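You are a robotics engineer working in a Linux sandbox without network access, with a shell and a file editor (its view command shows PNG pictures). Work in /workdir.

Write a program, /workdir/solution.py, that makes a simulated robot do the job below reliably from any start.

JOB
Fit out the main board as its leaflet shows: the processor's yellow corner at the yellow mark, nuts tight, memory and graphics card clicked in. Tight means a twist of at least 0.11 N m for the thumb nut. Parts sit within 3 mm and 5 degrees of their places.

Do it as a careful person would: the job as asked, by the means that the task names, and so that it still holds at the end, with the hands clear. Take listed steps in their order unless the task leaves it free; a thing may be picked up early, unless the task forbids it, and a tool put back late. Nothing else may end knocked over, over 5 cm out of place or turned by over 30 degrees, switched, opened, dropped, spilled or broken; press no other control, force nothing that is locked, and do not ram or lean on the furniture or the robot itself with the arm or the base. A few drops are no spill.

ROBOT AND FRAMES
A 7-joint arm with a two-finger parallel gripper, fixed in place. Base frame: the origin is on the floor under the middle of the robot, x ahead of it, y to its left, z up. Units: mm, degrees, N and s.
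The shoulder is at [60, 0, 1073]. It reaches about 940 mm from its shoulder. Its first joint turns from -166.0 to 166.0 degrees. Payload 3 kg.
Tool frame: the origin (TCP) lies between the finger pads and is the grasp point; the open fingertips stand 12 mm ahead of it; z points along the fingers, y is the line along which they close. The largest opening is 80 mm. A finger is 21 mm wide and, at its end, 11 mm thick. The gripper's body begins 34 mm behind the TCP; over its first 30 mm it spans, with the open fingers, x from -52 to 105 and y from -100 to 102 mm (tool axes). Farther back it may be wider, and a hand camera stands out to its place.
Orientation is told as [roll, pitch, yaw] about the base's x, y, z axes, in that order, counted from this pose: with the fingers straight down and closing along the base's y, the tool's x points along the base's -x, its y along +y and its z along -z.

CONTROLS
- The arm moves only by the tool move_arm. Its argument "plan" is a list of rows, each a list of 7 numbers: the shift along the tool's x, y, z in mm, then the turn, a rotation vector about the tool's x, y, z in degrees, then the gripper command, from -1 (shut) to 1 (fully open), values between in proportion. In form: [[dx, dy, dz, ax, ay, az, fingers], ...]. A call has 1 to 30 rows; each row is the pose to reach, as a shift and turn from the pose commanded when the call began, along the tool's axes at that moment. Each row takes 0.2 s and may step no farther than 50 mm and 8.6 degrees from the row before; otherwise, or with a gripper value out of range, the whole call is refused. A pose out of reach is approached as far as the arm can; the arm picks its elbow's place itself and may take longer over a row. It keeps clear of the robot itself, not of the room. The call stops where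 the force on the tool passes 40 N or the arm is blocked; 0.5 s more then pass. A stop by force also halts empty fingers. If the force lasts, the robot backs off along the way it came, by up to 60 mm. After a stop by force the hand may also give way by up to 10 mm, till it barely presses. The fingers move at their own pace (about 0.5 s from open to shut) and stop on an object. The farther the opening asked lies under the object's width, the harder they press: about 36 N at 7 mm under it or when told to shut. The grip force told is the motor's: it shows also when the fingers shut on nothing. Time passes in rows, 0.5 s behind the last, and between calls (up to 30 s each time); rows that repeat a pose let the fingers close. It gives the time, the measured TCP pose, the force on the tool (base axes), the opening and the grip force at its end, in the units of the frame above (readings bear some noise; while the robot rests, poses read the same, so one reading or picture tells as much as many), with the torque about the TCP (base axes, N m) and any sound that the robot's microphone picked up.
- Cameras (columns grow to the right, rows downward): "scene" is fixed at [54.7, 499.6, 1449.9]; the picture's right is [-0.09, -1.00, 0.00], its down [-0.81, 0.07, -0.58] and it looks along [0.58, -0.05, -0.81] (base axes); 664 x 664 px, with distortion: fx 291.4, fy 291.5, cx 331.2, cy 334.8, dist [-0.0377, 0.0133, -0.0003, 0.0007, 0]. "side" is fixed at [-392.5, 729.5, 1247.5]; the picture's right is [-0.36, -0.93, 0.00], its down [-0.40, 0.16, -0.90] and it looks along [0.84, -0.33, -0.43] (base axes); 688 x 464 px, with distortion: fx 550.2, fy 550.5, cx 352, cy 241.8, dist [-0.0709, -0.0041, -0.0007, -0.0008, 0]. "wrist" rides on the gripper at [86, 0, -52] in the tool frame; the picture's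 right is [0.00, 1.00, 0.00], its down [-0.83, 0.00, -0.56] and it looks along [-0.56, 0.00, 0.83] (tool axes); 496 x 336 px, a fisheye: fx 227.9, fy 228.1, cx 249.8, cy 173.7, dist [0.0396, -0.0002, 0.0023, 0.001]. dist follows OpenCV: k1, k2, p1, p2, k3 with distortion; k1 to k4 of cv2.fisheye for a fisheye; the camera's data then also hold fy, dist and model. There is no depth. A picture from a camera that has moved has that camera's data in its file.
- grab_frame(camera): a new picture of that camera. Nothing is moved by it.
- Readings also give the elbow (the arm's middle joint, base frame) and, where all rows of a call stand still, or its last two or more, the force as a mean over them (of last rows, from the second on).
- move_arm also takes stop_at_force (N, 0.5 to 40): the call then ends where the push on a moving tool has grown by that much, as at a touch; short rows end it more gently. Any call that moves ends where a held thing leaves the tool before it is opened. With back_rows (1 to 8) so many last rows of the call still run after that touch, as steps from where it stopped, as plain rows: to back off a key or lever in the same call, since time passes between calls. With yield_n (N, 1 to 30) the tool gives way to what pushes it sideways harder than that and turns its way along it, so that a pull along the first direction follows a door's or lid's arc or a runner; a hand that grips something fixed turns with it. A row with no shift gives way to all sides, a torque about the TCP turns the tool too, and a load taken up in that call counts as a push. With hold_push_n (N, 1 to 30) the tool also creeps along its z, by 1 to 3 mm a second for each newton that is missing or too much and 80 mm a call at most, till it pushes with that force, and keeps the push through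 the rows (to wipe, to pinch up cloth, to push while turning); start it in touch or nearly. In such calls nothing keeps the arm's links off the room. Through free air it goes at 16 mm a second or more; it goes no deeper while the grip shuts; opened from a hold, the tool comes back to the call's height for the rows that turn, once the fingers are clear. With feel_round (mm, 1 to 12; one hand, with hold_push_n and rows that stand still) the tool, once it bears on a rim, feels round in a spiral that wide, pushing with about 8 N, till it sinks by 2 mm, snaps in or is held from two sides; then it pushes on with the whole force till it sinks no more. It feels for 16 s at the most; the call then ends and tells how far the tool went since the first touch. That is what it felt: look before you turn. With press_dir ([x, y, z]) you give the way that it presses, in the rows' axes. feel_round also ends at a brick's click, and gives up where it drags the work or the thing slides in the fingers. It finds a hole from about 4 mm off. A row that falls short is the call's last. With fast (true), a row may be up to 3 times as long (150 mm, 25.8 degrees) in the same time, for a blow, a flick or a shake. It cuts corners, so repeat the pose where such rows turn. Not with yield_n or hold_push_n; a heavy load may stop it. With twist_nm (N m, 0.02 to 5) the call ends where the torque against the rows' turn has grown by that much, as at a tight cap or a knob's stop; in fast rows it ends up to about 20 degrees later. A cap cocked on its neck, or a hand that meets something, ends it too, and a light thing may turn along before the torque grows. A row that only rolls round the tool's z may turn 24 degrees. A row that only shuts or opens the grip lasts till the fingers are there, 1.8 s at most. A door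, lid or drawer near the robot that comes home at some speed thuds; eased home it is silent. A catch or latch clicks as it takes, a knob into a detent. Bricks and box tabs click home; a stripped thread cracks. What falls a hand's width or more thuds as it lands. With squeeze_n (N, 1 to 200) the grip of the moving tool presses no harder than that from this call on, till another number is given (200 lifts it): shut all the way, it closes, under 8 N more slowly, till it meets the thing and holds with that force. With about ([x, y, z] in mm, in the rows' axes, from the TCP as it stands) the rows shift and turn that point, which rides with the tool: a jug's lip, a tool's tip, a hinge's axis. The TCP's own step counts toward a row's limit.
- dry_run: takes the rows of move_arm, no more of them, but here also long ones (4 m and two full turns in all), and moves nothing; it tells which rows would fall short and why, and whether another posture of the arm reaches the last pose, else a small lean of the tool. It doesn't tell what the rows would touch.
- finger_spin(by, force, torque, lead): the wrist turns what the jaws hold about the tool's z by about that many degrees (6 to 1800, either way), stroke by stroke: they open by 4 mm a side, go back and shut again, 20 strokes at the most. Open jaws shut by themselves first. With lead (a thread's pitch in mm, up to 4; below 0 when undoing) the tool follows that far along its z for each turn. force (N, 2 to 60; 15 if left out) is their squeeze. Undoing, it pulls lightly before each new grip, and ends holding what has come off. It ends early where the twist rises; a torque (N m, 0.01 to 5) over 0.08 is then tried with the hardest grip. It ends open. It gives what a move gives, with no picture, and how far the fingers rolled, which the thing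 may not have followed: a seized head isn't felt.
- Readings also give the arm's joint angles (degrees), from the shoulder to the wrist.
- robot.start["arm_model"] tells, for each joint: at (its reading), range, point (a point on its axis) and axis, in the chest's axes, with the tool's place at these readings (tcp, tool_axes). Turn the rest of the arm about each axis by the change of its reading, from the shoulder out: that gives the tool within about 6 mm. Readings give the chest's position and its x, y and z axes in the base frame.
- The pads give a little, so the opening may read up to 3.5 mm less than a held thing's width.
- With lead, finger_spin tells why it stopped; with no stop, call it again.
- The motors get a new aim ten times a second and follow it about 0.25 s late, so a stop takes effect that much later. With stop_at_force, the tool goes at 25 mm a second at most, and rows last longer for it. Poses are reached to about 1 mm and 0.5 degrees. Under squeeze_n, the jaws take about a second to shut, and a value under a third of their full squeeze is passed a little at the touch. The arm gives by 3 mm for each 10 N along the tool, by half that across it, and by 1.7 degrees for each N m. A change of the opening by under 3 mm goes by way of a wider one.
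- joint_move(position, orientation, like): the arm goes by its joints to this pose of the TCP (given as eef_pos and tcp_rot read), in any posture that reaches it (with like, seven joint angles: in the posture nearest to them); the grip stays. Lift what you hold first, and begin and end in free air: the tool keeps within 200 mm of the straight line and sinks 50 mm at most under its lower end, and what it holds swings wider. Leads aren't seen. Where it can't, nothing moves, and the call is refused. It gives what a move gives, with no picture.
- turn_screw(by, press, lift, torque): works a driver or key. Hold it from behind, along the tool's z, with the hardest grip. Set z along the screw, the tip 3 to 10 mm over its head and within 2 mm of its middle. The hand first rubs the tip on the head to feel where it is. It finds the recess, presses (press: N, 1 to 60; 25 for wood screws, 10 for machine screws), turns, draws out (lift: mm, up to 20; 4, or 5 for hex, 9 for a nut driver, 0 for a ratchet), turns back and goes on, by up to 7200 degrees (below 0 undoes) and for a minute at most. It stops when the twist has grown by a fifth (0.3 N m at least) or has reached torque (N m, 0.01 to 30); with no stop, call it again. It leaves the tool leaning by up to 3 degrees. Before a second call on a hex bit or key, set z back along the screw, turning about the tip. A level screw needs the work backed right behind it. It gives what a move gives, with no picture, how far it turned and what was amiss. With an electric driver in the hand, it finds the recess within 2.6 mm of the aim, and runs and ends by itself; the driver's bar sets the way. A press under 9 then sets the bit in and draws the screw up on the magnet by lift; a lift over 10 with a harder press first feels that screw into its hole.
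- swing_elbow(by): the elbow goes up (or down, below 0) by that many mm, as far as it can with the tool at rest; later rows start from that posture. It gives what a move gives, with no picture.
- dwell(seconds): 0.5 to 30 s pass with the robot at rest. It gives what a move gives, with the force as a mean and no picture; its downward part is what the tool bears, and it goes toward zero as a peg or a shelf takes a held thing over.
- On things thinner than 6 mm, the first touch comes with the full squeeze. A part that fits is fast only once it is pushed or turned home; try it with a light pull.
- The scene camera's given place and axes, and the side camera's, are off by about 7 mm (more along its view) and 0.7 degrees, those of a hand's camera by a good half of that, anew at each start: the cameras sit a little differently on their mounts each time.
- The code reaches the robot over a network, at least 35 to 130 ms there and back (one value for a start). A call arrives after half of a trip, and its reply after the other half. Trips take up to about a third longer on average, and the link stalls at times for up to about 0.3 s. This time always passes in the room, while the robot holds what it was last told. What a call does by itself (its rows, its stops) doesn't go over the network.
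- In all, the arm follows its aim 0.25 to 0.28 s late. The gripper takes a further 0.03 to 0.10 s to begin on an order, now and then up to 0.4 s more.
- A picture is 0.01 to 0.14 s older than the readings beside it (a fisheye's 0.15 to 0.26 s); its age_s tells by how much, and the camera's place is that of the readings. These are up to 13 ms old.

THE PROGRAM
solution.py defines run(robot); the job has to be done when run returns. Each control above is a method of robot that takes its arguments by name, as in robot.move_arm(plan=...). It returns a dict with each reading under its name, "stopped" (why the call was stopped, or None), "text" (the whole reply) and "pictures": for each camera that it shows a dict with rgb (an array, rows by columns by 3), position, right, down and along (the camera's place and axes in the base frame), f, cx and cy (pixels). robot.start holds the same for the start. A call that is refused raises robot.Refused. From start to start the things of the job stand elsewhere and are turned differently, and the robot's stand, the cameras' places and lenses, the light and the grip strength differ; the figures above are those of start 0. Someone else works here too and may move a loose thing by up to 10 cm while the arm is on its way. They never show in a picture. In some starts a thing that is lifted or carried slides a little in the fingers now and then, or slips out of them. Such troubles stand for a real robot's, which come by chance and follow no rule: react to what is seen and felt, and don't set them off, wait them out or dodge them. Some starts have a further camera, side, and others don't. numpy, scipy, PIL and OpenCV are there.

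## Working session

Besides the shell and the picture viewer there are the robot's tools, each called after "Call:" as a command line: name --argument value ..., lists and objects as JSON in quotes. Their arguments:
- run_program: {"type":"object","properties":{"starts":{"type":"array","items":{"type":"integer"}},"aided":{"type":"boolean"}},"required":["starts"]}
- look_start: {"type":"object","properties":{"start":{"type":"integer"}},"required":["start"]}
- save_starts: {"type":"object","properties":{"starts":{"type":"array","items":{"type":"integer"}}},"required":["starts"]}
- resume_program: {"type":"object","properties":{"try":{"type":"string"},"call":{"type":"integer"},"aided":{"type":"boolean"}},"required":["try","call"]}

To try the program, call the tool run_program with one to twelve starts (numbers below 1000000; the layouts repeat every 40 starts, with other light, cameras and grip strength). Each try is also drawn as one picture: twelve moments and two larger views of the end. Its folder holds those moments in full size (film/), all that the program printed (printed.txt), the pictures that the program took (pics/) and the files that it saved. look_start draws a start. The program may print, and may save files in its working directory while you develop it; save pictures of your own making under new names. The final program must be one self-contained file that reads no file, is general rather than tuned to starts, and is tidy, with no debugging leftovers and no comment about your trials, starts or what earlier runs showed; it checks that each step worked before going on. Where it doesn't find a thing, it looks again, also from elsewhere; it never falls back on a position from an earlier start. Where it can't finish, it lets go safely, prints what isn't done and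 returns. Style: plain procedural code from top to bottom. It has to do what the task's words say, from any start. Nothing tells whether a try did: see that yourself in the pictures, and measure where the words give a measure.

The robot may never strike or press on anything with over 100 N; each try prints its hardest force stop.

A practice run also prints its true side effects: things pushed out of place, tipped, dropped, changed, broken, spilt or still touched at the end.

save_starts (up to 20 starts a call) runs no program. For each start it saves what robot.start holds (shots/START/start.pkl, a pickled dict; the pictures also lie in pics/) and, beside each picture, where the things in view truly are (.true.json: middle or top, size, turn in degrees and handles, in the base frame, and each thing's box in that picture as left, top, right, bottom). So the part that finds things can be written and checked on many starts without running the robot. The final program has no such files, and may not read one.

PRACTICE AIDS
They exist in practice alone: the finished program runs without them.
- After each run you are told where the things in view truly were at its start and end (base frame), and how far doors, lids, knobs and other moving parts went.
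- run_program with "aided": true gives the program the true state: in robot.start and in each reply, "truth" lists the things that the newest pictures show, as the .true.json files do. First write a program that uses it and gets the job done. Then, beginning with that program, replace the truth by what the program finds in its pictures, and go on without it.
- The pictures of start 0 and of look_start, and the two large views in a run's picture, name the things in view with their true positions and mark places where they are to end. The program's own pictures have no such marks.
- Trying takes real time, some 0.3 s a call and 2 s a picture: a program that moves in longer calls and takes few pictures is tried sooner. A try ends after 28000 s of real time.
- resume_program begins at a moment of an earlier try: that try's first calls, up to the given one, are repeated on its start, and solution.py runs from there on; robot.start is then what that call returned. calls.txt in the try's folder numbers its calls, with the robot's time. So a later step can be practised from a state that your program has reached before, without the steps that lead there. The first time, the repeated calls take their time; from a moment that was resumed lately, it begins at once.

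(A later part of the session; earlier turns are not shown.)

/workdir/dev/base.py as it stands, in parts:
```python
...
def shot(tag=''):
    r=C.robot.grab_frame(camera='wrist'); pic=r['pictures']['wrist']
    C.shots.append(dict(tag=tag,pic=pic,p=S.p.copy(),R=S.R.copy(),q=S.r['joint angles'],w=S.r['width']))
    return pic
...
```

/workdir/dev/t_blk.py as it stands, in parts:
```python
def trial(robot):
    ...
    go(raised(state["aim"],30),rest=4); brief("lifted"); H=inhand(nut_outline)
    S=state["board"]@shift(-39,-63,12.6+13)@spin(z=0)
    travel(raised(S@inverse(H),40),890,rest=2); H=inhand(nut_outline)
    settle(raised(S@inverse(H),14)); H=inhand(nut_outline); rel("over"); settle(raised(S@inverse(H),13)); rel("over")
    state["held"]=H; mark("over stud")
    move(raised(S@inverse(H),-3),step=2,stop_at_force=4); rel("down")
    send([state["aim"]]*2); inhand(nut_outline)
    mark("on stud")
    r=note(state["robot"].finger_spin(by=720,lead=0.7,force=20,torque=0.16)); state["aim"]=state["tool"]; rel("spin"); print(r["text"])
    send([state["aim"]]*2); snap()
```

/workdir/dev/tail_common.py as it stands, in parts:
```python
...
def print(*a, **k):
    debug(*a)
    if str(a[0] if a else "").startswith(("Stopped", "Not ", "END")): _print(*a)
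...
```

```bash
cd /workdir && for s in 445 446; do echo == $s; cat runs/041_start$s/printed.txt; head -3 runs/041_start$s/calls.txt; awk '{printf "%s | ", $0} NR%6==0{print ""}' runs/041_start$s/calls.txt | tail -n 42 | sed 's/move_arm/m/g; s/grab_frame/G/g; s/finger_spin/SPIN/g'; done
```

```text
== 445
Fitting stopped: no graphics card was found.
Not fitted: graphics card.
1 0.1 s grab_frame
2 5.6 s move_arm
3 5.6 s grab_frame
385 1437.7 s G | 386 1442.3 s m | 387 1442.4 s G | 388 1446.6 s m | 389 1446.7 s G | 390 1472.5 s m | 
391 1476.0 s m | 392 1478.0 s m | 393 1479.9 s m | 394 1481.9 s m | 395 1483.8 s m | 396 1485.8 s m | 
397 1488.2 s m | 398 1489.3 s m | 399 1492.1 s m | 400 1494.8 s m | 401 1497.9 s m | 402 1498.0 s G | 
403 1502.2 s m | 404 1502.2 s G | 405 1521.4 s m | 406 1524.6 s m | 407 1524.7 s G | 408 1533.9 s m | 
409 1535.9 s m | 410 1538.4 s m | 411 1540.4 s m | 412 1542.3 s m | 413 1544.3 s m | 414 1546.2 s m | 
415 1547.8 s m | 416 1548.7 s m | 417 1550.7 s m | 418 1552.9 s m | 419 1554.4 s m | 420 1556.4 s m | 
421 1558.3 s m | 422 1560.3 s m | 423 1562.3 s m | 424 1564.7 s m | 425 1565.8 s m | 426 1567.4 s m | 
427 1570.4 s m | 428 1570.4 s G | 429 1574.7 s m | 430 1574.7 s G | 431 1582.0 s m | 432 1585.0 s m | 
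433 1585.1 s G | 434 1594.8 s m | 435 1596.7 s m | 436 1599.3 s m | 437 1601.2 s m | 438 1603.2 s m | 
439 1608.9 s m | 440 1611.0 s m | 441 1612.6 s m | 442 1614.1 s m | 443 1616.2 s m | 444 1617.7 s m | 
445 1619.3 s m | 446 1620.8 s m | 447 1622.4 s m | 448 1623.3 s m | 449 1625.3 s m | 450 1628.1 s m | 
451 1629.6 s m | 452 1631.6 s m | 453 1633.2 s m | 454 1634.2 s m | 455 1636.5 s m | 456 1637.7 s m | 
457 1637.7 s G | 458 1639.8 s m | 459 1643.8 s m | 460 1643.9 s G | 461 1646.5 s m | 462 1648.5 s m | 
463 1650.4 s m | 464 1652.4 s m | 465 1654.3 s m | 466 1654.4 s G | 467 1656.4 s m | 468 1658.3 s m | 
469 1660.5 s m | 470 1662.6 s m | 471 1663.8 s m | 472 1664.9 s m | 473 1666.5 s m | 474 1666.5 s G | 
475 1670.8 s m | 476 1670.9 s G | 477 1675.9 s m | 478 1678.9 s m | 479 1680.8 s m | 480 1683.4 s m | 
481 1685.4 s m | 482 1687.3 s m | 483 1688.5 s m | 484 1692.6 s m | 485 1693.6 s m | 486 1695.1 s m | 
487 1699.1 s m | 488 1699.2 s G | 489 1700.7 s m | 490 1705.4 s m | 491 1705.5 s G | 492 1707.6 s m | 
493 1710.2 s m | 494 1712.1 s m | 495 1714.1 s m | 496 1715.2 s m | 497 1717.2 s m | 498 1720.8 s m | 
499 1721.9 s m | 500 1722.7 s m | 501 1728.1 s m | 502 1729.6 s m | 503 1729.7 s G | 504 1731.1 s m | 
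505 1734.9 s m | 506 1734.9 s G | 507 1768.3 s m | 508 1768.3 s G | 509 1792.2 s m | 510 1792.2 s G | 
511 1818.9 s m | 512 1819.0 s G | 513 1832.7 s m | 514 1832.8 s G | 515 1840.7 s m | 516 1840.8 s G | 
517 1868.0 s m | 518 1868.0 s G | 519 1892.2 s m | 520 1892.3 s G | 521 1919.7 s m | 522 1919.7 s G | 
523 1933.7 s m | 524 1933.7 s G | 525 1965.0 s m | 526 1965.1 s G | 527 1985.4 s m | 528 1985.4 s G | 
529 2006.1 s m | 530 2006.2 s G | 531 2025.9 s m | 532 2026.0 s G | 533 2051.1 s m | 534 2051.2 s G | 
535 2079.7 s m | 536 2079.7 s G | 537 2100.1 s m | 538 2100.1 s G | 539 2114.1 s m | 540 2114.2 s G | 
541 2125.6 s m | 542 2125.6 s G | 543 2149.0 s m | 544 2149.1 s G | 545 2162.4 s m | 546 2162.4 s G | 
547 2188.9 s m | 548 2189.0 s G | 549 2210.7 s m | 550 2210.8 s G | 551 2233.5 s m | 552 2233.5 s G | 
553 2241.1 s m | 554 2241.2 s G | 555 2263.6 s m | 556 2263.7 s G | 557 2283.2 s m | 558 2283.3 s G | 
559 2307.2 s m | 560 2310.4 s m | 561 2310.4 s G | 562 2338.8 s m | 563 2339.5 s m | 564 2339.6 s G | 
565 2370.6 s m | 566 2370.6 s G | 567 2394.2 s m | 568 2394.3 s G | 569 2425.4 s m | 570 2425.5 s G | 
571 2442.9 s m | 572 2443.0 s G | 573 2462.8 s m | 574 2462.8 s G | 575 2472.6 s m | 576 2472.6 s G | 
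577 2499.3 s m | 578 2499.3 s G | 579 2524.1 s m | 580 2524.1 s G | 581 2539.8 s m | 582 2539.8 s G | 
583 2561.1 s m | 584 2561.1 s G | 585 2584.4 s m | 586 2588.3 s m | 587 2588.4 s G | 588 2618.6 s m | 
589 2620.9 s m | 590 2621.0 s G | 591 2639.9 s m | 592 2640.0 s G | 593 2660.1 s m | 594 2660.1 s G | 
595 2689.9 s m | 596 2689.9 s G | 597 2714.4 s m | 598 2714.5 s G | 599 2739.3 s m | 600 2739.4 s G | 
601 2752.9 s m | 602 2752.9 s G | 603 2760.5 s m | 604 2760.7 s G | 605 2783.5 s m | 606 2783.6 s G | 
607 2804.0 s m | 608 2804.0 s G | 609 2828.3 s m | 610 2828.4 s G | 611 2843.3 s m | 612 2843.3 s G | 
613 2869.8 s m | 614 2869.9 s G | 615 2888.4 s m | 616 2888.4 s G | 617 2909.8 s m | 618 2909.9 s G | 
619 2929.2 s m | 620 2929.2 s G | 621 2948.2 s m | 622 2948.3 s G | 623 2953.0 s m | 624 2956.0 s m | 
625 2958.0 s m | 626 2960.5 s m | 627 2962.5 s m | 628 2964.4 s m | 629 2966.4 s m | 630 2968.3 s m | 
631 2970.3 s m | 632 2971.4 s m | 633 2976.5 s m | 634 2978.1 s m | 635 2979.7 s m | 636 2983.8 s m | 
== 446
Fitting stopped: no graphics card was found.
Not fitted: graphics card.
1 0.1 s grab_frame
2 3.9 s move_arm
3 3.9 s grab_frame
271 1004.8 s G | 272 1006.9 s m | 273 1008.9 s m | 274 1011.0 s m | 275 1012.9 s m | 276 1015.0 s m | 
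277 1015.0 s G | 278 1017.1 s m | 279 1019.1 s m | 280 1021.1 s m | 281 1023.1 s m | 282 1025.2 s m | 
283 1025.2 s G | 284 1027.8 s m | 285 1029.0 s m | 286 1031.4 s m | 287 1091.5 s SPIN | 288 1091.6 s G | 
289 1092.8 s m | 290 1094.8 s m | 291 1096.8 s m | 292 1165.0 s SPIN | 293 1165.0 s G | 294 1166.2 s m | 
295 1168.2 s m | 296 1189.9 s SPIN | 297 1190.0 s G | 298 1191.2 s m | 299 1193.2 s m | 300 1195.2 s m | 
301 1208.0 s SPIN | 302 1209.0 s m | 303 1211.0 s m | 304 1213.0 s m | 305 1224.8 s SPIN | 306 1224.9 s G | 
307 1226.1 s m | 308 1227.7 s m | 309 1227.8 s G | 310 1232.4 s m | 311 1232.5 s G | 312 1233.8 s m | 
313 1236.8 s m | 314 1236.9 s G | 315 1239.2 s m | 316 1241.9 s m | 317 1243.8 s m | 318 1245.8 s m | 
319 1247.9 s m | 320 1249.9 s m | 321 1251.9 s m | 322 1253.1 s m | 323 1255.1 s m | 324 1259.9 s m | 
325 1260.0 s G | 326 1262.7 s m | 327 1264.7 s m | 328 1266.7 s m | 329 1268.7 s m | 330 1268.9 s G | 
331 1271.4 s m | 332 1273.3 s m | 333 1275.5 s m | 334 1277.8 s m | 335 1279.0 s m | 336 1280.2 s m | 
337 1281.8 s m | 338 1281.8 s G | 339 1287.0 s m | 340 1287.1 s G | 341 1288.2 s m | 342 1291.2 s m | 
343 1291.3 s G | 344 1293.6 s m | 345 1295.7 s m | 346 1298.3 s m | 347 1300.3 s m | 348 1302.3 s m | 
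349 1303.5 s m | 350 1305.5 s m | 351 1311.4 s m | 352 1312.8 s m | 353 1312.8 s G | 354 1315.5 s m | 
355 1315.6 s G | 356 1318.0 s m | 357 1320.0 s m | 358 1322.2 s m | 359 1324.4 s m | 360 1325.6 s m | 
361 1326.8 s m | 362 1328.3 s m | 363 1328.4 s G | 364 1333.2 s m | 365 1333.3 s G | 366 1338.1 s m | 
367 1341.2 s m | 368 1343.1 s m | 369 1345.1 s m | 370 1347.7 s m | 371 1349.7 s m | 372 1350.9 s m | 
373 1355.0 s m | 374 1356.1 s m | 375 1357.8 s m | 376 1361.4 s m | 377 1361.5 s G | 378 1363.4 s m | 
379 1368.2 s m | 380 1368.3 s G | 381 1370.4 s m | 382 1373.0 s m | 383 1375.0 s m | 384 1376.2 s m | 
385 1378.2 s m | 386 1381.8 s m | 387 1383.0 s m | 388 1383.8 s m | 389 1389.3 s m | 390 1390.7 s m | 
391 1390.8 s G | 392 1392.2 s m | 393 1396.4 s m | 394 1396.5 s G | 395 1430.2 s m | 396 1430.3 s G | 
397 1451.8 s m | 398 1451.8 s G | 399 1475.2 s m | 400 1475.3 s G | 401 1501.6 s m | 402 1501.6 s G | 
403 1518.4 s m | 404 1518.4 s G | 405 1531.3 s m | 406 1531.4 s G | 407 1559.6 s m | 408 1559.7 s G | 
409 1583.8 s m | 410 1583.9 s G | 411 1605.0 s m | 412 1605.1 s G | 413 1621.2 s m | 414 1621.3 s G | 
415 1644.4 s m | 416 1648.4 s m | 417 1648.5 s G | 418 1676.6 s m | 419 1679.2 s m | 420 1679.2 s G | 
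421 1704.1 s m | 422 1704.1 s G | 423 1729.3 s m | 424 1729.4 s G | 425 1763.2 s m | 426 1763.3 s G | 
427 1786.6 s m | 428 1786.7 s G | 429 1812.9 s m | 430 1813.0 s G | 431 1833.4 s m | 432 1833.5 s G | 
433 1840.6 s m | 434 1840.7 s G | 435 1858.4 s m | 436 1858.5 s G | 437 1880.8 s m | 438 1880.8 s G | 
439 1898.1 s m | 440 1898.2 s G | 441 1920.6 s m | 442 1920.6 s G | 443 1941.5 s m | 444 1941.5 s G | 
445 1964.1 s m | 446 1964.2 s G | 447 1985.0 s m | 448 1985.1 s G | 449 2007.7 s m | 450 2007.8 s G | 
451 2032.0 s m | 452 2032.1 s G | 453 2060.0 s m | 454 2060.1 s G | 455 2077.7 s m | 456 2077.7 s G | 
457 2097.1 s m | 458 2097.1 s G | 459 2118.9 s m | 460 2119.0 s G | 461 2134.6 s m | 462 2134.7 s G | 
463 2142.0 s m | 464 2142.1 s G | 465 2159.4 s m | 466 2159.5 s G | 467 2181.0 s m | 468 2181.1 s G | 
469 2200.9 s m | 470 2201.0 s G | 471 2209.4 s m | 472 2209.5 s G | 473 2230.4 s m | 474 2230.5 s G | 
475 2254.7 s m | 476 2254.8 s G | 477 2277.4 s m | 478 2280.6 s m | 479 2280.7 s G | 480 2305.4 s m | 
481 2306.2 s m | 482 2306.3 s G | 483 2338.0 s m | 484 2338.1 s G | 485 2361.7 s m | 486 2361.8 s G | 
487 2389.3 s m | 488 2389.4 s G | 489 2418.0 s m | 490 2418.0 s G | 491 2433.2 s m | 492 2433.3 s G | 
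493 2443.0 s m | 494 2443.1 s G | 495 2465.8 s m | 496 2465.9 s G | 497 2491.5 s m | 498 2491.6 s G | 
499 2514.9 s m | 500 2515.0 s G | 501 2528.8 s m | 502 2528.9 s G | 503 2551.0 s m | 504 2555.1 s m | 
505 2555.1 s G | 506 2581.5 s m | 507 2583.9 s m | 508 2584.0 s G | 509 2606.4 s m | 510 2606.5 s G | 
511 2630.4 s m | 512 2630.5 s G | 513 2635.4 s m | 514 2638.5 s m | 515 2640.5 s m | 516 2643.1 s m | 
517 2645.1 s m | 518 2646.3 s m | 519 2650.4 s m | 520 2651.6 s m | 521 2653.2 s m | 522 2657.5 s m | 
```

View /workdir/runs/041_start445/film.png

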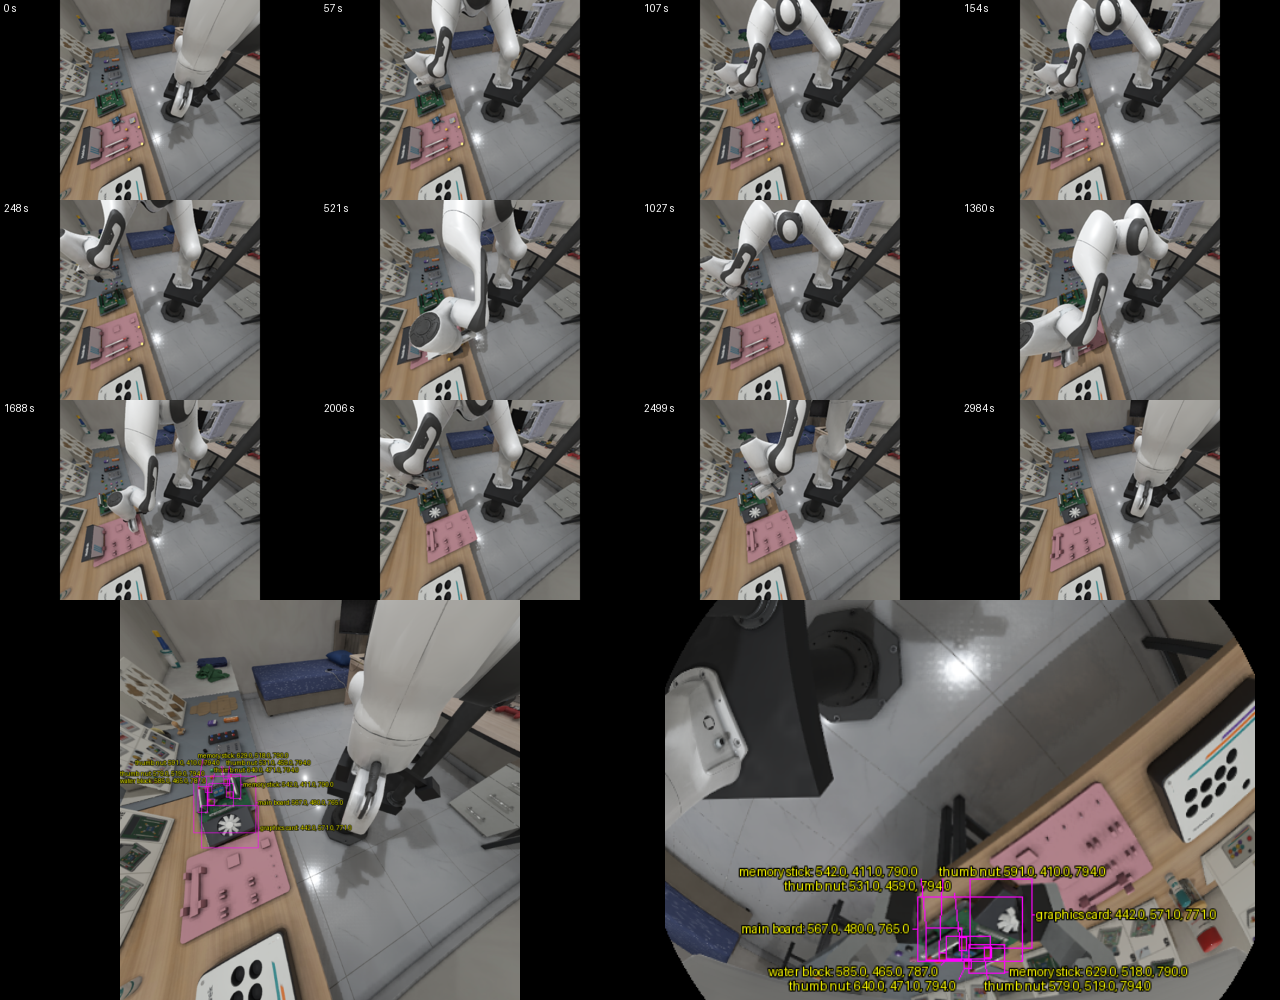

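View /workdir/runs/041_start446/film.png

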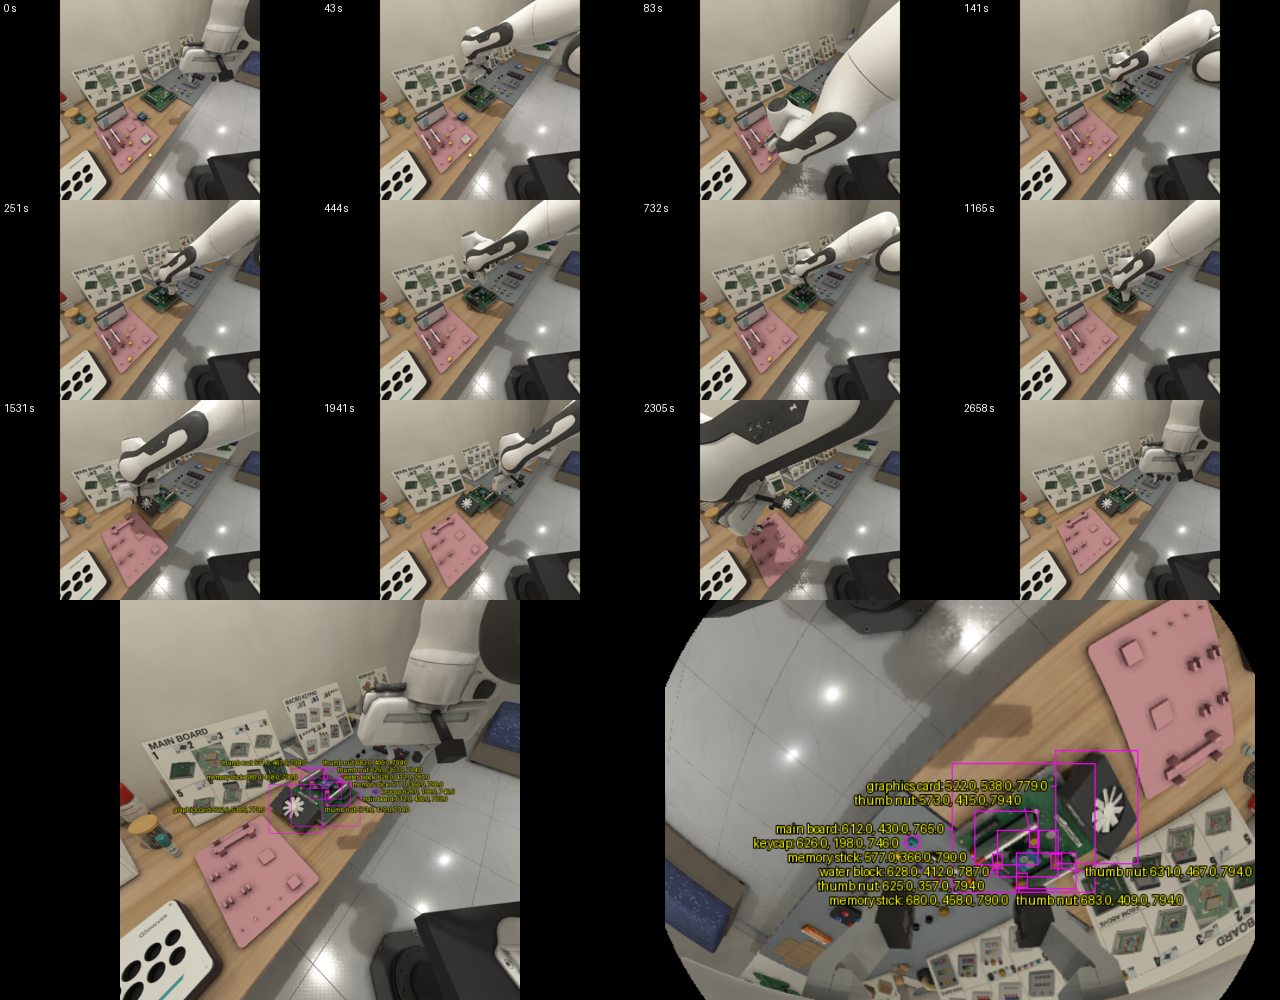

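```bash
cd /workdir; cmp solution.py dev/final_039.py
```

```text
(no output)
```

Call:
run_program --starts '[450,451,452,453,454,455]' --aided false

```text
start 450: the program ran to its end; ended at 1827 s after 540 calls; force stops 0; side effects: none; picture: runs/042_start450/film.png
truly, at the start (base frame, mm): main board middle [706.0, 397.0, 765.0], turned -35.0 degrees; processor middle [422.0, 448.0, 760.0], turned -44.0 degrees; water block middle [521.0, 528.0, 766.0], turned 147.0 degrees; thumb nut middle [236.0, 571.0, 753.0], turned 126.0 degrees; thumb nut middle [248.0, 525.0, 753.0], turned -43.0 degrees; thumb nut middle [354.0, 547.0, 762.0], turned -143.0 degrees; thumb nut middle [366.0, 484.0, 762.0], turned -54.0 degrees; memory stick middle [389.0, 642.0, 769.0], turned -44.0 degrees; memory stick middle [425.0, 607.0, 769.0], turned -44.0 degrees; graphics card middle [544.0, 661.0, 805.0], turned -44.0 degrees; parts holder middle [463.0, 576.0, 759.0], turned -44.0 degrees
truly, at the end (base frame, mm): main board middle [668.0, 359.0, 765.0], turned -43.0 degrees; processor middle [652.0, 341.0, 773.0], turned -44.0 degrees; water block middle [652.0, 342.0, 787.0], turned 136.0 degrees; thumb nut middle [650.0, 396.0, 794.0], turned -121.0 degrees; thumb nut middle [707.0, 343.0, 794.0], turned -120.0 degrees; thumb nut middle [596.0, 340.0, 794.0], turned 142.0 degrees; thumb nut middle [653.0, 286.0, 794.0], turned -165.0 degrees; memory stick middle [702.0, 294.0, 790.0], turned -43.0 degrees; memory stick middle [602.0, 388.0, 790.0], turned -43.0 degrees; graphics card middle [731.0, 410.0, 826.0], turned -43.0 degrees; parts holder middle [463.0, 579.0, 759.0], turned -45.0 degrees
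All parts are fitted.

start 451: the program ran to its end; ended at 1320 s after 323 calls; force stops 0; side effects: none; picture: runs/042_start451/film.png
truly, at the start (base frame, mm): main board middle [687.0, -174.0, 765.0], turned -95.0 degrees; processor middle [533.0, 60.0, 760.0], turned -90.0 degrees; water block middle [637.0, 22.0, 762.0], turned 81.0 degrees; thumb nut middle [566.0, 271.0, 753.0], turned 117.0 degrees; thumb nut middle [502.0, 280.0, 753.0], turned -8.0 degrees; thumb nut middle [547.0, 137.0, 762.0], turned 177.0 degrees; thumb nut middle [478.0, 106.0, 753.0], turned 52.0 degrees; memory stick middle [648.0, 219.0, 769.0], turned -90.0 degrees; memory stick middle [648.0, 169.0, 769.0], turned -90.0 degrees; graphics card middle [770.0, 122.0, 805.0], turned -90.0 degrees
truly, at the end (base frame, mm): main board middle [685.0, -172.0, 765.0], turned -95.0 degrees; processor middle [661.0, -169.0, 773.0], turned -95.0 degrees; water block middle [661.0, -169.0, 787.0], turned 85.0 degrees; thumb nut middle [619.0, -205.0, 794.0], turned 15.0 degrees; thumb nut middle [696.0, -212.0, 794.0], turned -133.0 degrees; thumb nut middle [626.0, -127.0, 794.0], turned 108.0 degrees; thumb nut middle [703.0, -134.0, 794.0], turned 29.0 degrees; memory stick middle [655.0, -238.0, 790.0], turned -95.0 degrees; memory stick middle [667.0, -101.0, 790.0], turned -95.0 degrees; graphics card middle [764.0, -190.0, 826.0], turned -95.0 degrees
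All parts are fitted.

start 452: the program ran to its end; ended at 1546 s after 420 calls; force stops 0; side effects: none; picture: runs/042_start452/film.png
truly, at the start (base frame, mm): main board middle [678.0, 387.0, 765.0], turned -48.0 degrees; processor middle [441.0, 455.0, 760.0], turned -45.0 degrees; water block middle [499.0, 549.0, 767.0], turned 121.0 degrees; thumb nut middle [225.0, 601.0, 753.0], turned -19.0 degrees; thumb nut middle [281.0, 624.0, 753.0], turned 43.0 degrees; thumb nut middle [345.0, 673.0, 753.0], turned 171.0 degrees; thumb nut middle [415.0, 520.0, 762.0], turned -160.0 degrees; memory stick middle [410.0, 648.0, 769.0], turned -45.0 degrees; memory stick middle [445.0, 613.0, 769.0], turned -45.0 degrees; graphics card middle [565.0, 666.0, 805.0], turned -45.0 degrees; arcade stick case middle [214.0, 794.0, 786.0], turned -45.0 degrees
truly, at the end (base frame, mm): main board middle [663.0, 370.0, 765.0], turned -52.0 degrees; processor middle [645.0, 356.0, 773.0], turned -52.0 degrees; water block middle [644.0, 355.0, 787.0], turned 128.0 degrees; thumb nut middle [650.0, 410.0, 794.0], turned -88.0 degrees; thumb nut middle [699.0, 349.0, 794.0], turned -102.0 degrees; thumb nut middle [638.0, 301.0, 794.0], turned 54.0 degrees; thumb nut middle [589.0, 362.0, 794.0], turned 115.0 degrees; memory stick middle [687.0, 301.0, 790.0], turned -52.0 degrees; memory stick middle [601.0, 409.0, 790.0], turned -52.0 degrees; graphics card middle [733.0, 412.0, 826.0], turned -51.0 degrees; arcade stick case middle [214.0, 794.0, 786.0], turned -45.0 degrees
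All parts are fitted.

start 453: the program ran to its end; ended at 1589 s after 472 calls; force stops 0; side effects: none; picture: runs/042_start453/film.png
truly, at the start (base frame, mm): main board middle [675.0, 378.0, 765.0], turned -150.0 degrees; processor middle [393.0, 531.0, 760.0], turned -48.0 degrees; water block middle [531.0, 554.0, 759.0], turned 43.0 degrees; thumb nut middle [253.0, 554.0, 753.0], turned -102.0 degrees; thumb nut middle [294.0, 594.0, 762.0], turned -132.0 degrees; thumb nut middle [334.0, 467.0, 753.0], turned 143.0 degrees; thumb nut middle [402.0, 610.0, 762.0], turned -142.0 degrees; memory stick middle [373.0, 726.0, 769.0], turned -48.0 degrees; memory stick middle [407.0, 689.0, 769.0], turned -48.0 degrees; graphics card middle [530.0, 734.0, 805.0], turned -48.0 degrees; parts holder middle [443.0, 655.0, 759.0], turned -48.0 degrees
truly, at the end (base frame, mm): main board middle [660.0, 371.0, 765.0], turned -148.0 degrees; processor middle [647.0, 392.0, 773.0], turned -147.0 degrees; water block middle [648.0, 391.0, 787.0], turned 32.0 degrees; thumb nut middle [593.0, 404.0, 794.0], turned 136.0 degrees; thumb nut middle [701.0, 379.0, 794.0], turned 105.0 degrees; thumb nut middle [659.0, 445.0, 794.0], turned 97.0 degrees; thumb nut middle [635.0, 338.0, 794.0], turned 140.0 degrees; memory stick middle [589.0, 355.0, 790.0], turned -148.0 degrees; memory stick middle [706.0, 429.0, 790.0], turned -148.0 degrees; graphics card middle [694.0, 298.0, 826.0], turned -147.0 degrees; parts holder middle [441.0, 659.0, 759.0], turned -50.0 degrees
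All parts are fitted.

start 454: the program ran to its end; ended at 1480 s after 390 calls; force stops 0; side effects: none; picture: runs/042_start454/film.png
truly, at the start (base frame, mm): main board middle [587.0, 380.0, 765.0], turned -105.0 degrees; processor middle [321.0, 479.0, 760.0], turned -46.0 degrees; water block middle [441.0, 555.0, 764.0], turned 119.0 degrees; thumb nut middle [184.0, 511.0, 753.0], turned -145.0 degrees; thumb nut middle [258.0, 575.0, 762.0], turned -1.0 degrees; thumb nut middle [248.0, 419.0, 753.0], turned -112.0 degrees; thumb nut middle [297.0, 563.0, 762.0], turned -114.0 degrees; memory stick middle [292.0, 673.0, 769.0], turned -46.0 degrees; memory stick middle [327.0, 637.0, 769.0], turned -46.0 degrees; graphics card middle [457.0, 679.0, 805.0], turned -46.0 degrees; keycap middle [626.0, 127.0, 746.0], turned -50.0 degrees; keycap middle [665.0, 166.0, 746.0], turned -39.0 degrees; keycap middle [663.0, 91.0, 746.0], turned -42.0 degrees; keycap middle [704.0, 205.0, 746.0], turned -50.0 degrees; keycap middle [702.0, 129.0, 746.0], turned -45.0 degrees; keycap middle [743.0, 244.0, 746.0], turned -39.0 degrees
truly, at the end (base frame, mm): main board middle [584.0, 380.0, 765.0], turned -105.0 degrees; processor middle [561.0, 386.0, 773.0], turned -105.0 degrees; water block middle [560.0, 386.0, 787.0], turned 75.0 degrees; thumb nut middle [533.0, 433.0, 794.0], turned -171.0 degrees; thumb nut middle [513.0, 358.0, 794.0], turned -51.0 degrees; thumb nut middle [608.0, 414.0, 794.0], turned 145.0 degrees; thumb nut middle [588.0, 338.0, 794.0], turned -153.0 degrees; memory stick middle [543.0, 319.0, 790.0], turned -105.0 degrees; memory stick middle [578.0, 453.0, 790.0], turned -105.0 degrees; graphics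 card middle [659.0, 349.0, 826.0], turned -105.0 degrees; keycap middle [626.0, 127.0, 746.0], turned -50.0 degrees; keycap middle [665.0, 166.0, 746.0], turned -39.0 degrees; keycap middle [663.0, 91.0, 746.0], turned -42.0 degrees; keycap middle [704.0, 205.0, 746.0], turned -50.0 degrees; keycap middle [702.0, 129.0, 746.0], turned -45.0 degrees; keycap middle [743.0, 244.0, 746.0], turned -39.0 degrees
All parts are fitted.

start 455: the program ran to its end; ended at 1591 s after 494 calls; force stops 0; side effects: none; picture: runs/042_start455/film.png
truly, at the start (base frame, mm): main board middle [703.0, 359.0, 765.0], turned -78.0 degrees; processor middle [471.0, 459.0, 760.0], turned -44.0 degrees; water block middle [543.0, 556.0, 767.0], turned -44.0 degrees; thumb nut middle [408.0, 543.0, 762.0], turned -124.0 degrees; thumb nut middle [321.0, 498.0, 753.0], turned -174.0 degrees; thumb nut middle [410.0, 493.0, 762.0], turned 84.0 degrees; thumb nut middle [378.0, 447.0, 753.0], turned 13.0 degrees; memory stick middle [437.0, 652.0, 769.0], turned -44.0 degrees; memory stick middle [472.0, 617.0, 769.0], turned -44.0 degrees; graphics card middle [592.0, 672.0, 805.0], turned -44.0 degrees; keycap middle [768.0, 127.0, 746.0], turned -50.0 degrees; keycap middle [807.0, 166.0, 746.0], turned -39.0 degrees
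truly, at the end (base frame, mm): main board middle [683.0, 340.0, 765.0], turned -82.0 degrees; processor middle [660.0, 336.0, 773.0], turned -82.0 degrees; water block middle [660.0, 336.0, 787.0], turned -82.0 degrees; thumb nut middle [615.0, 369.0, 794.0], turned -93.0 degrees; thumb nut middle [692.0, 380.0, 794.0], turned -108.0 degrees; thumb nut middle [626.0, 292.0, 794.0], turned -58.0 degrees; thumb nut middle [704.0, 303.0, 794.0], turned -119.0 degrees; memory stick middle [669.0, 268.0, 790.0], turned -82.0 degrees; memory stick middle [649.0, 405.0, 790.0], turned -82.0 degrees; graphics card middle [764.0, 341.0, 826.0], turned -81.0 degrees; keycap middle [768.0, 127.0, 746.0], turned -50.0 degrees; keycap middle [807.0, 166.0, 746.0], turned -39.0 degrees
All parts are fitted.
```

```bash
cd /workdir; cmp solution.py dev/final_039.py && cmp solution.py runs/042_start455/solution.py && echo "solution.py is the build that ran"; grep -nE "debug|brief\(|open\(|pickle|truth" solution.py | head
python3 - <<'E'
import numpy as np
# board (x,y,yaw); processor; block; 4 nuts; 2 sticks; card  (true end poses as told after each run)
R={447:[(665,351,-72),(642,343,-72),(642,344,108),[(617,294),(667,392),(691,318),(593,368)],[(663,277,-72),(620,409,-72)],(745,365,-72)],
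448:[(734,-28,91),(757,-27,91),(758,-27,-89),[(719,-67),(796,12),(718,11),(797,-66)],[(756,42,91),(759,-96,91)],(653,-19,91)],
449:[(509,385,-67),(487,376,-67),(487,376,-67),[(466,325),(538,355),(436,397),(508,427)],[(513,312,-67),(460,440,-67)],(587,406,-67)],
450:[(668,359,-43),(652,341,-44),(652,342,136),[(650,396),(707,343),(596,340),(653,286)],[(702,294,-43),(602,388,-43)],(731,410,-43)],
451:[(685,-172,-95),(661,-169,-95),(661,-169,85),[(619,-205),(696,-212),(626,-127),(703,-134)],[(655,-238,-95),(667,-101,-95)],(764,-190,-95)],
452:[(663,370,-52),(645,356,-52),(644,355,128),[(650,410),(699,349),(638,301),(589,362)],[(687,301,-52),(601,409,-52)],(733,412,-51)],
453:[(660,371,-148),(647,392,-147),(648,391,32),[(593,404),(701,379),(659,445),(635,338)],[(589,355,-148),(706,429,-148)],(694,298,-147)],
454:[(584,380,-105),(561,386,-105),(560,386,75),[(533,433),(513,358),(608,414),(588,338)],[(543,319,-105),(578,453,-105)],(659,349,-105)],
455:[(683,340,-82),(660,336,-82),(660,336,-82),[(615,369),(692,380),(626,292),(704,303)],[(669,268,-82),(649,405,-82)],(764,341,-81)]}
for s,(b,p,w,n,m,c) in R.items():
    loc=lambda q:(complex(*q[:2])-complex(*b[:2]))*np.exp(-1j*np.radians(b[2]))
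    d=[abs(loc(p)+24j),abs(loc(w)+24j),abs(loc(c)-(12+80j))]+[min(abs(loc(q)-t) for q in n) for t in(-39-63j,39+15j,39-63j,-39+15j)]+[min(abs(loc(q)-t) for q in m) for t in(-69-24j,69-24j)]
    a=[abs((q[2]-b[2]+180)%360-180) for q in(p,c,*m)]+[abs((w[2]-b[2]+90)%180-90)]
    print(s,"worst %.1f mm, %d deg"%(max(d),max(a)))
E
```

```text
solution.py is the build that ran
447 worst 1.1 mm, 0 deg
448 worst 1.8 mm, 0 deg
449 worst 0.9 mm, 0 deg
450 worst 1.0 mm, 1 deg
451 worst 1.0 mm, 0 deg
452 worst 2.2 mm, 1 deg
453 worst 2.2 mm, 1 deg
454 worst 1.5 mm, 0 deg
455 worst 1.8 mm, 1 deg
```

View /workdir/runs/042_start455/film.png

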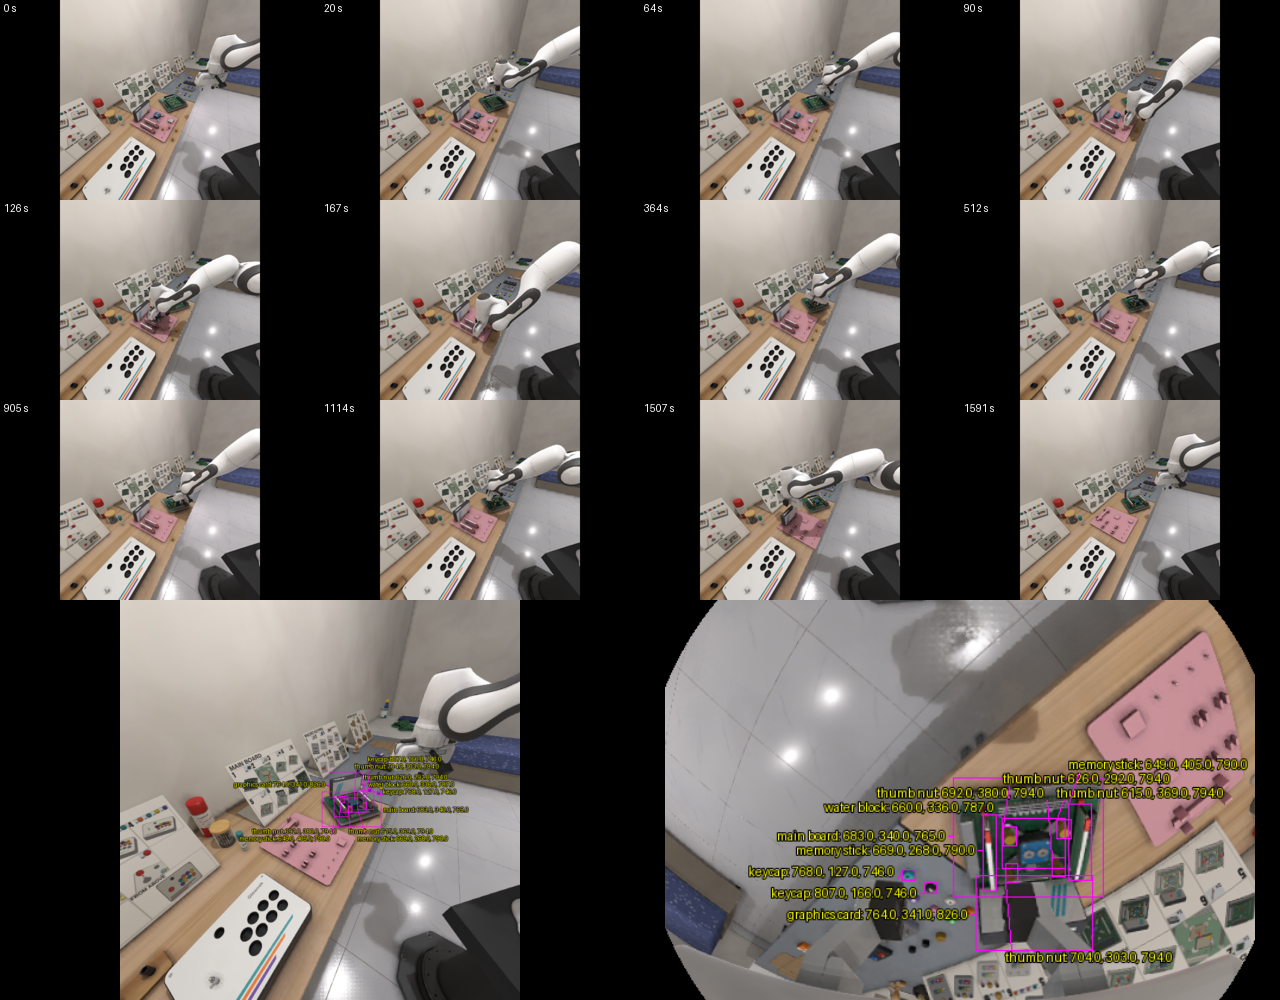

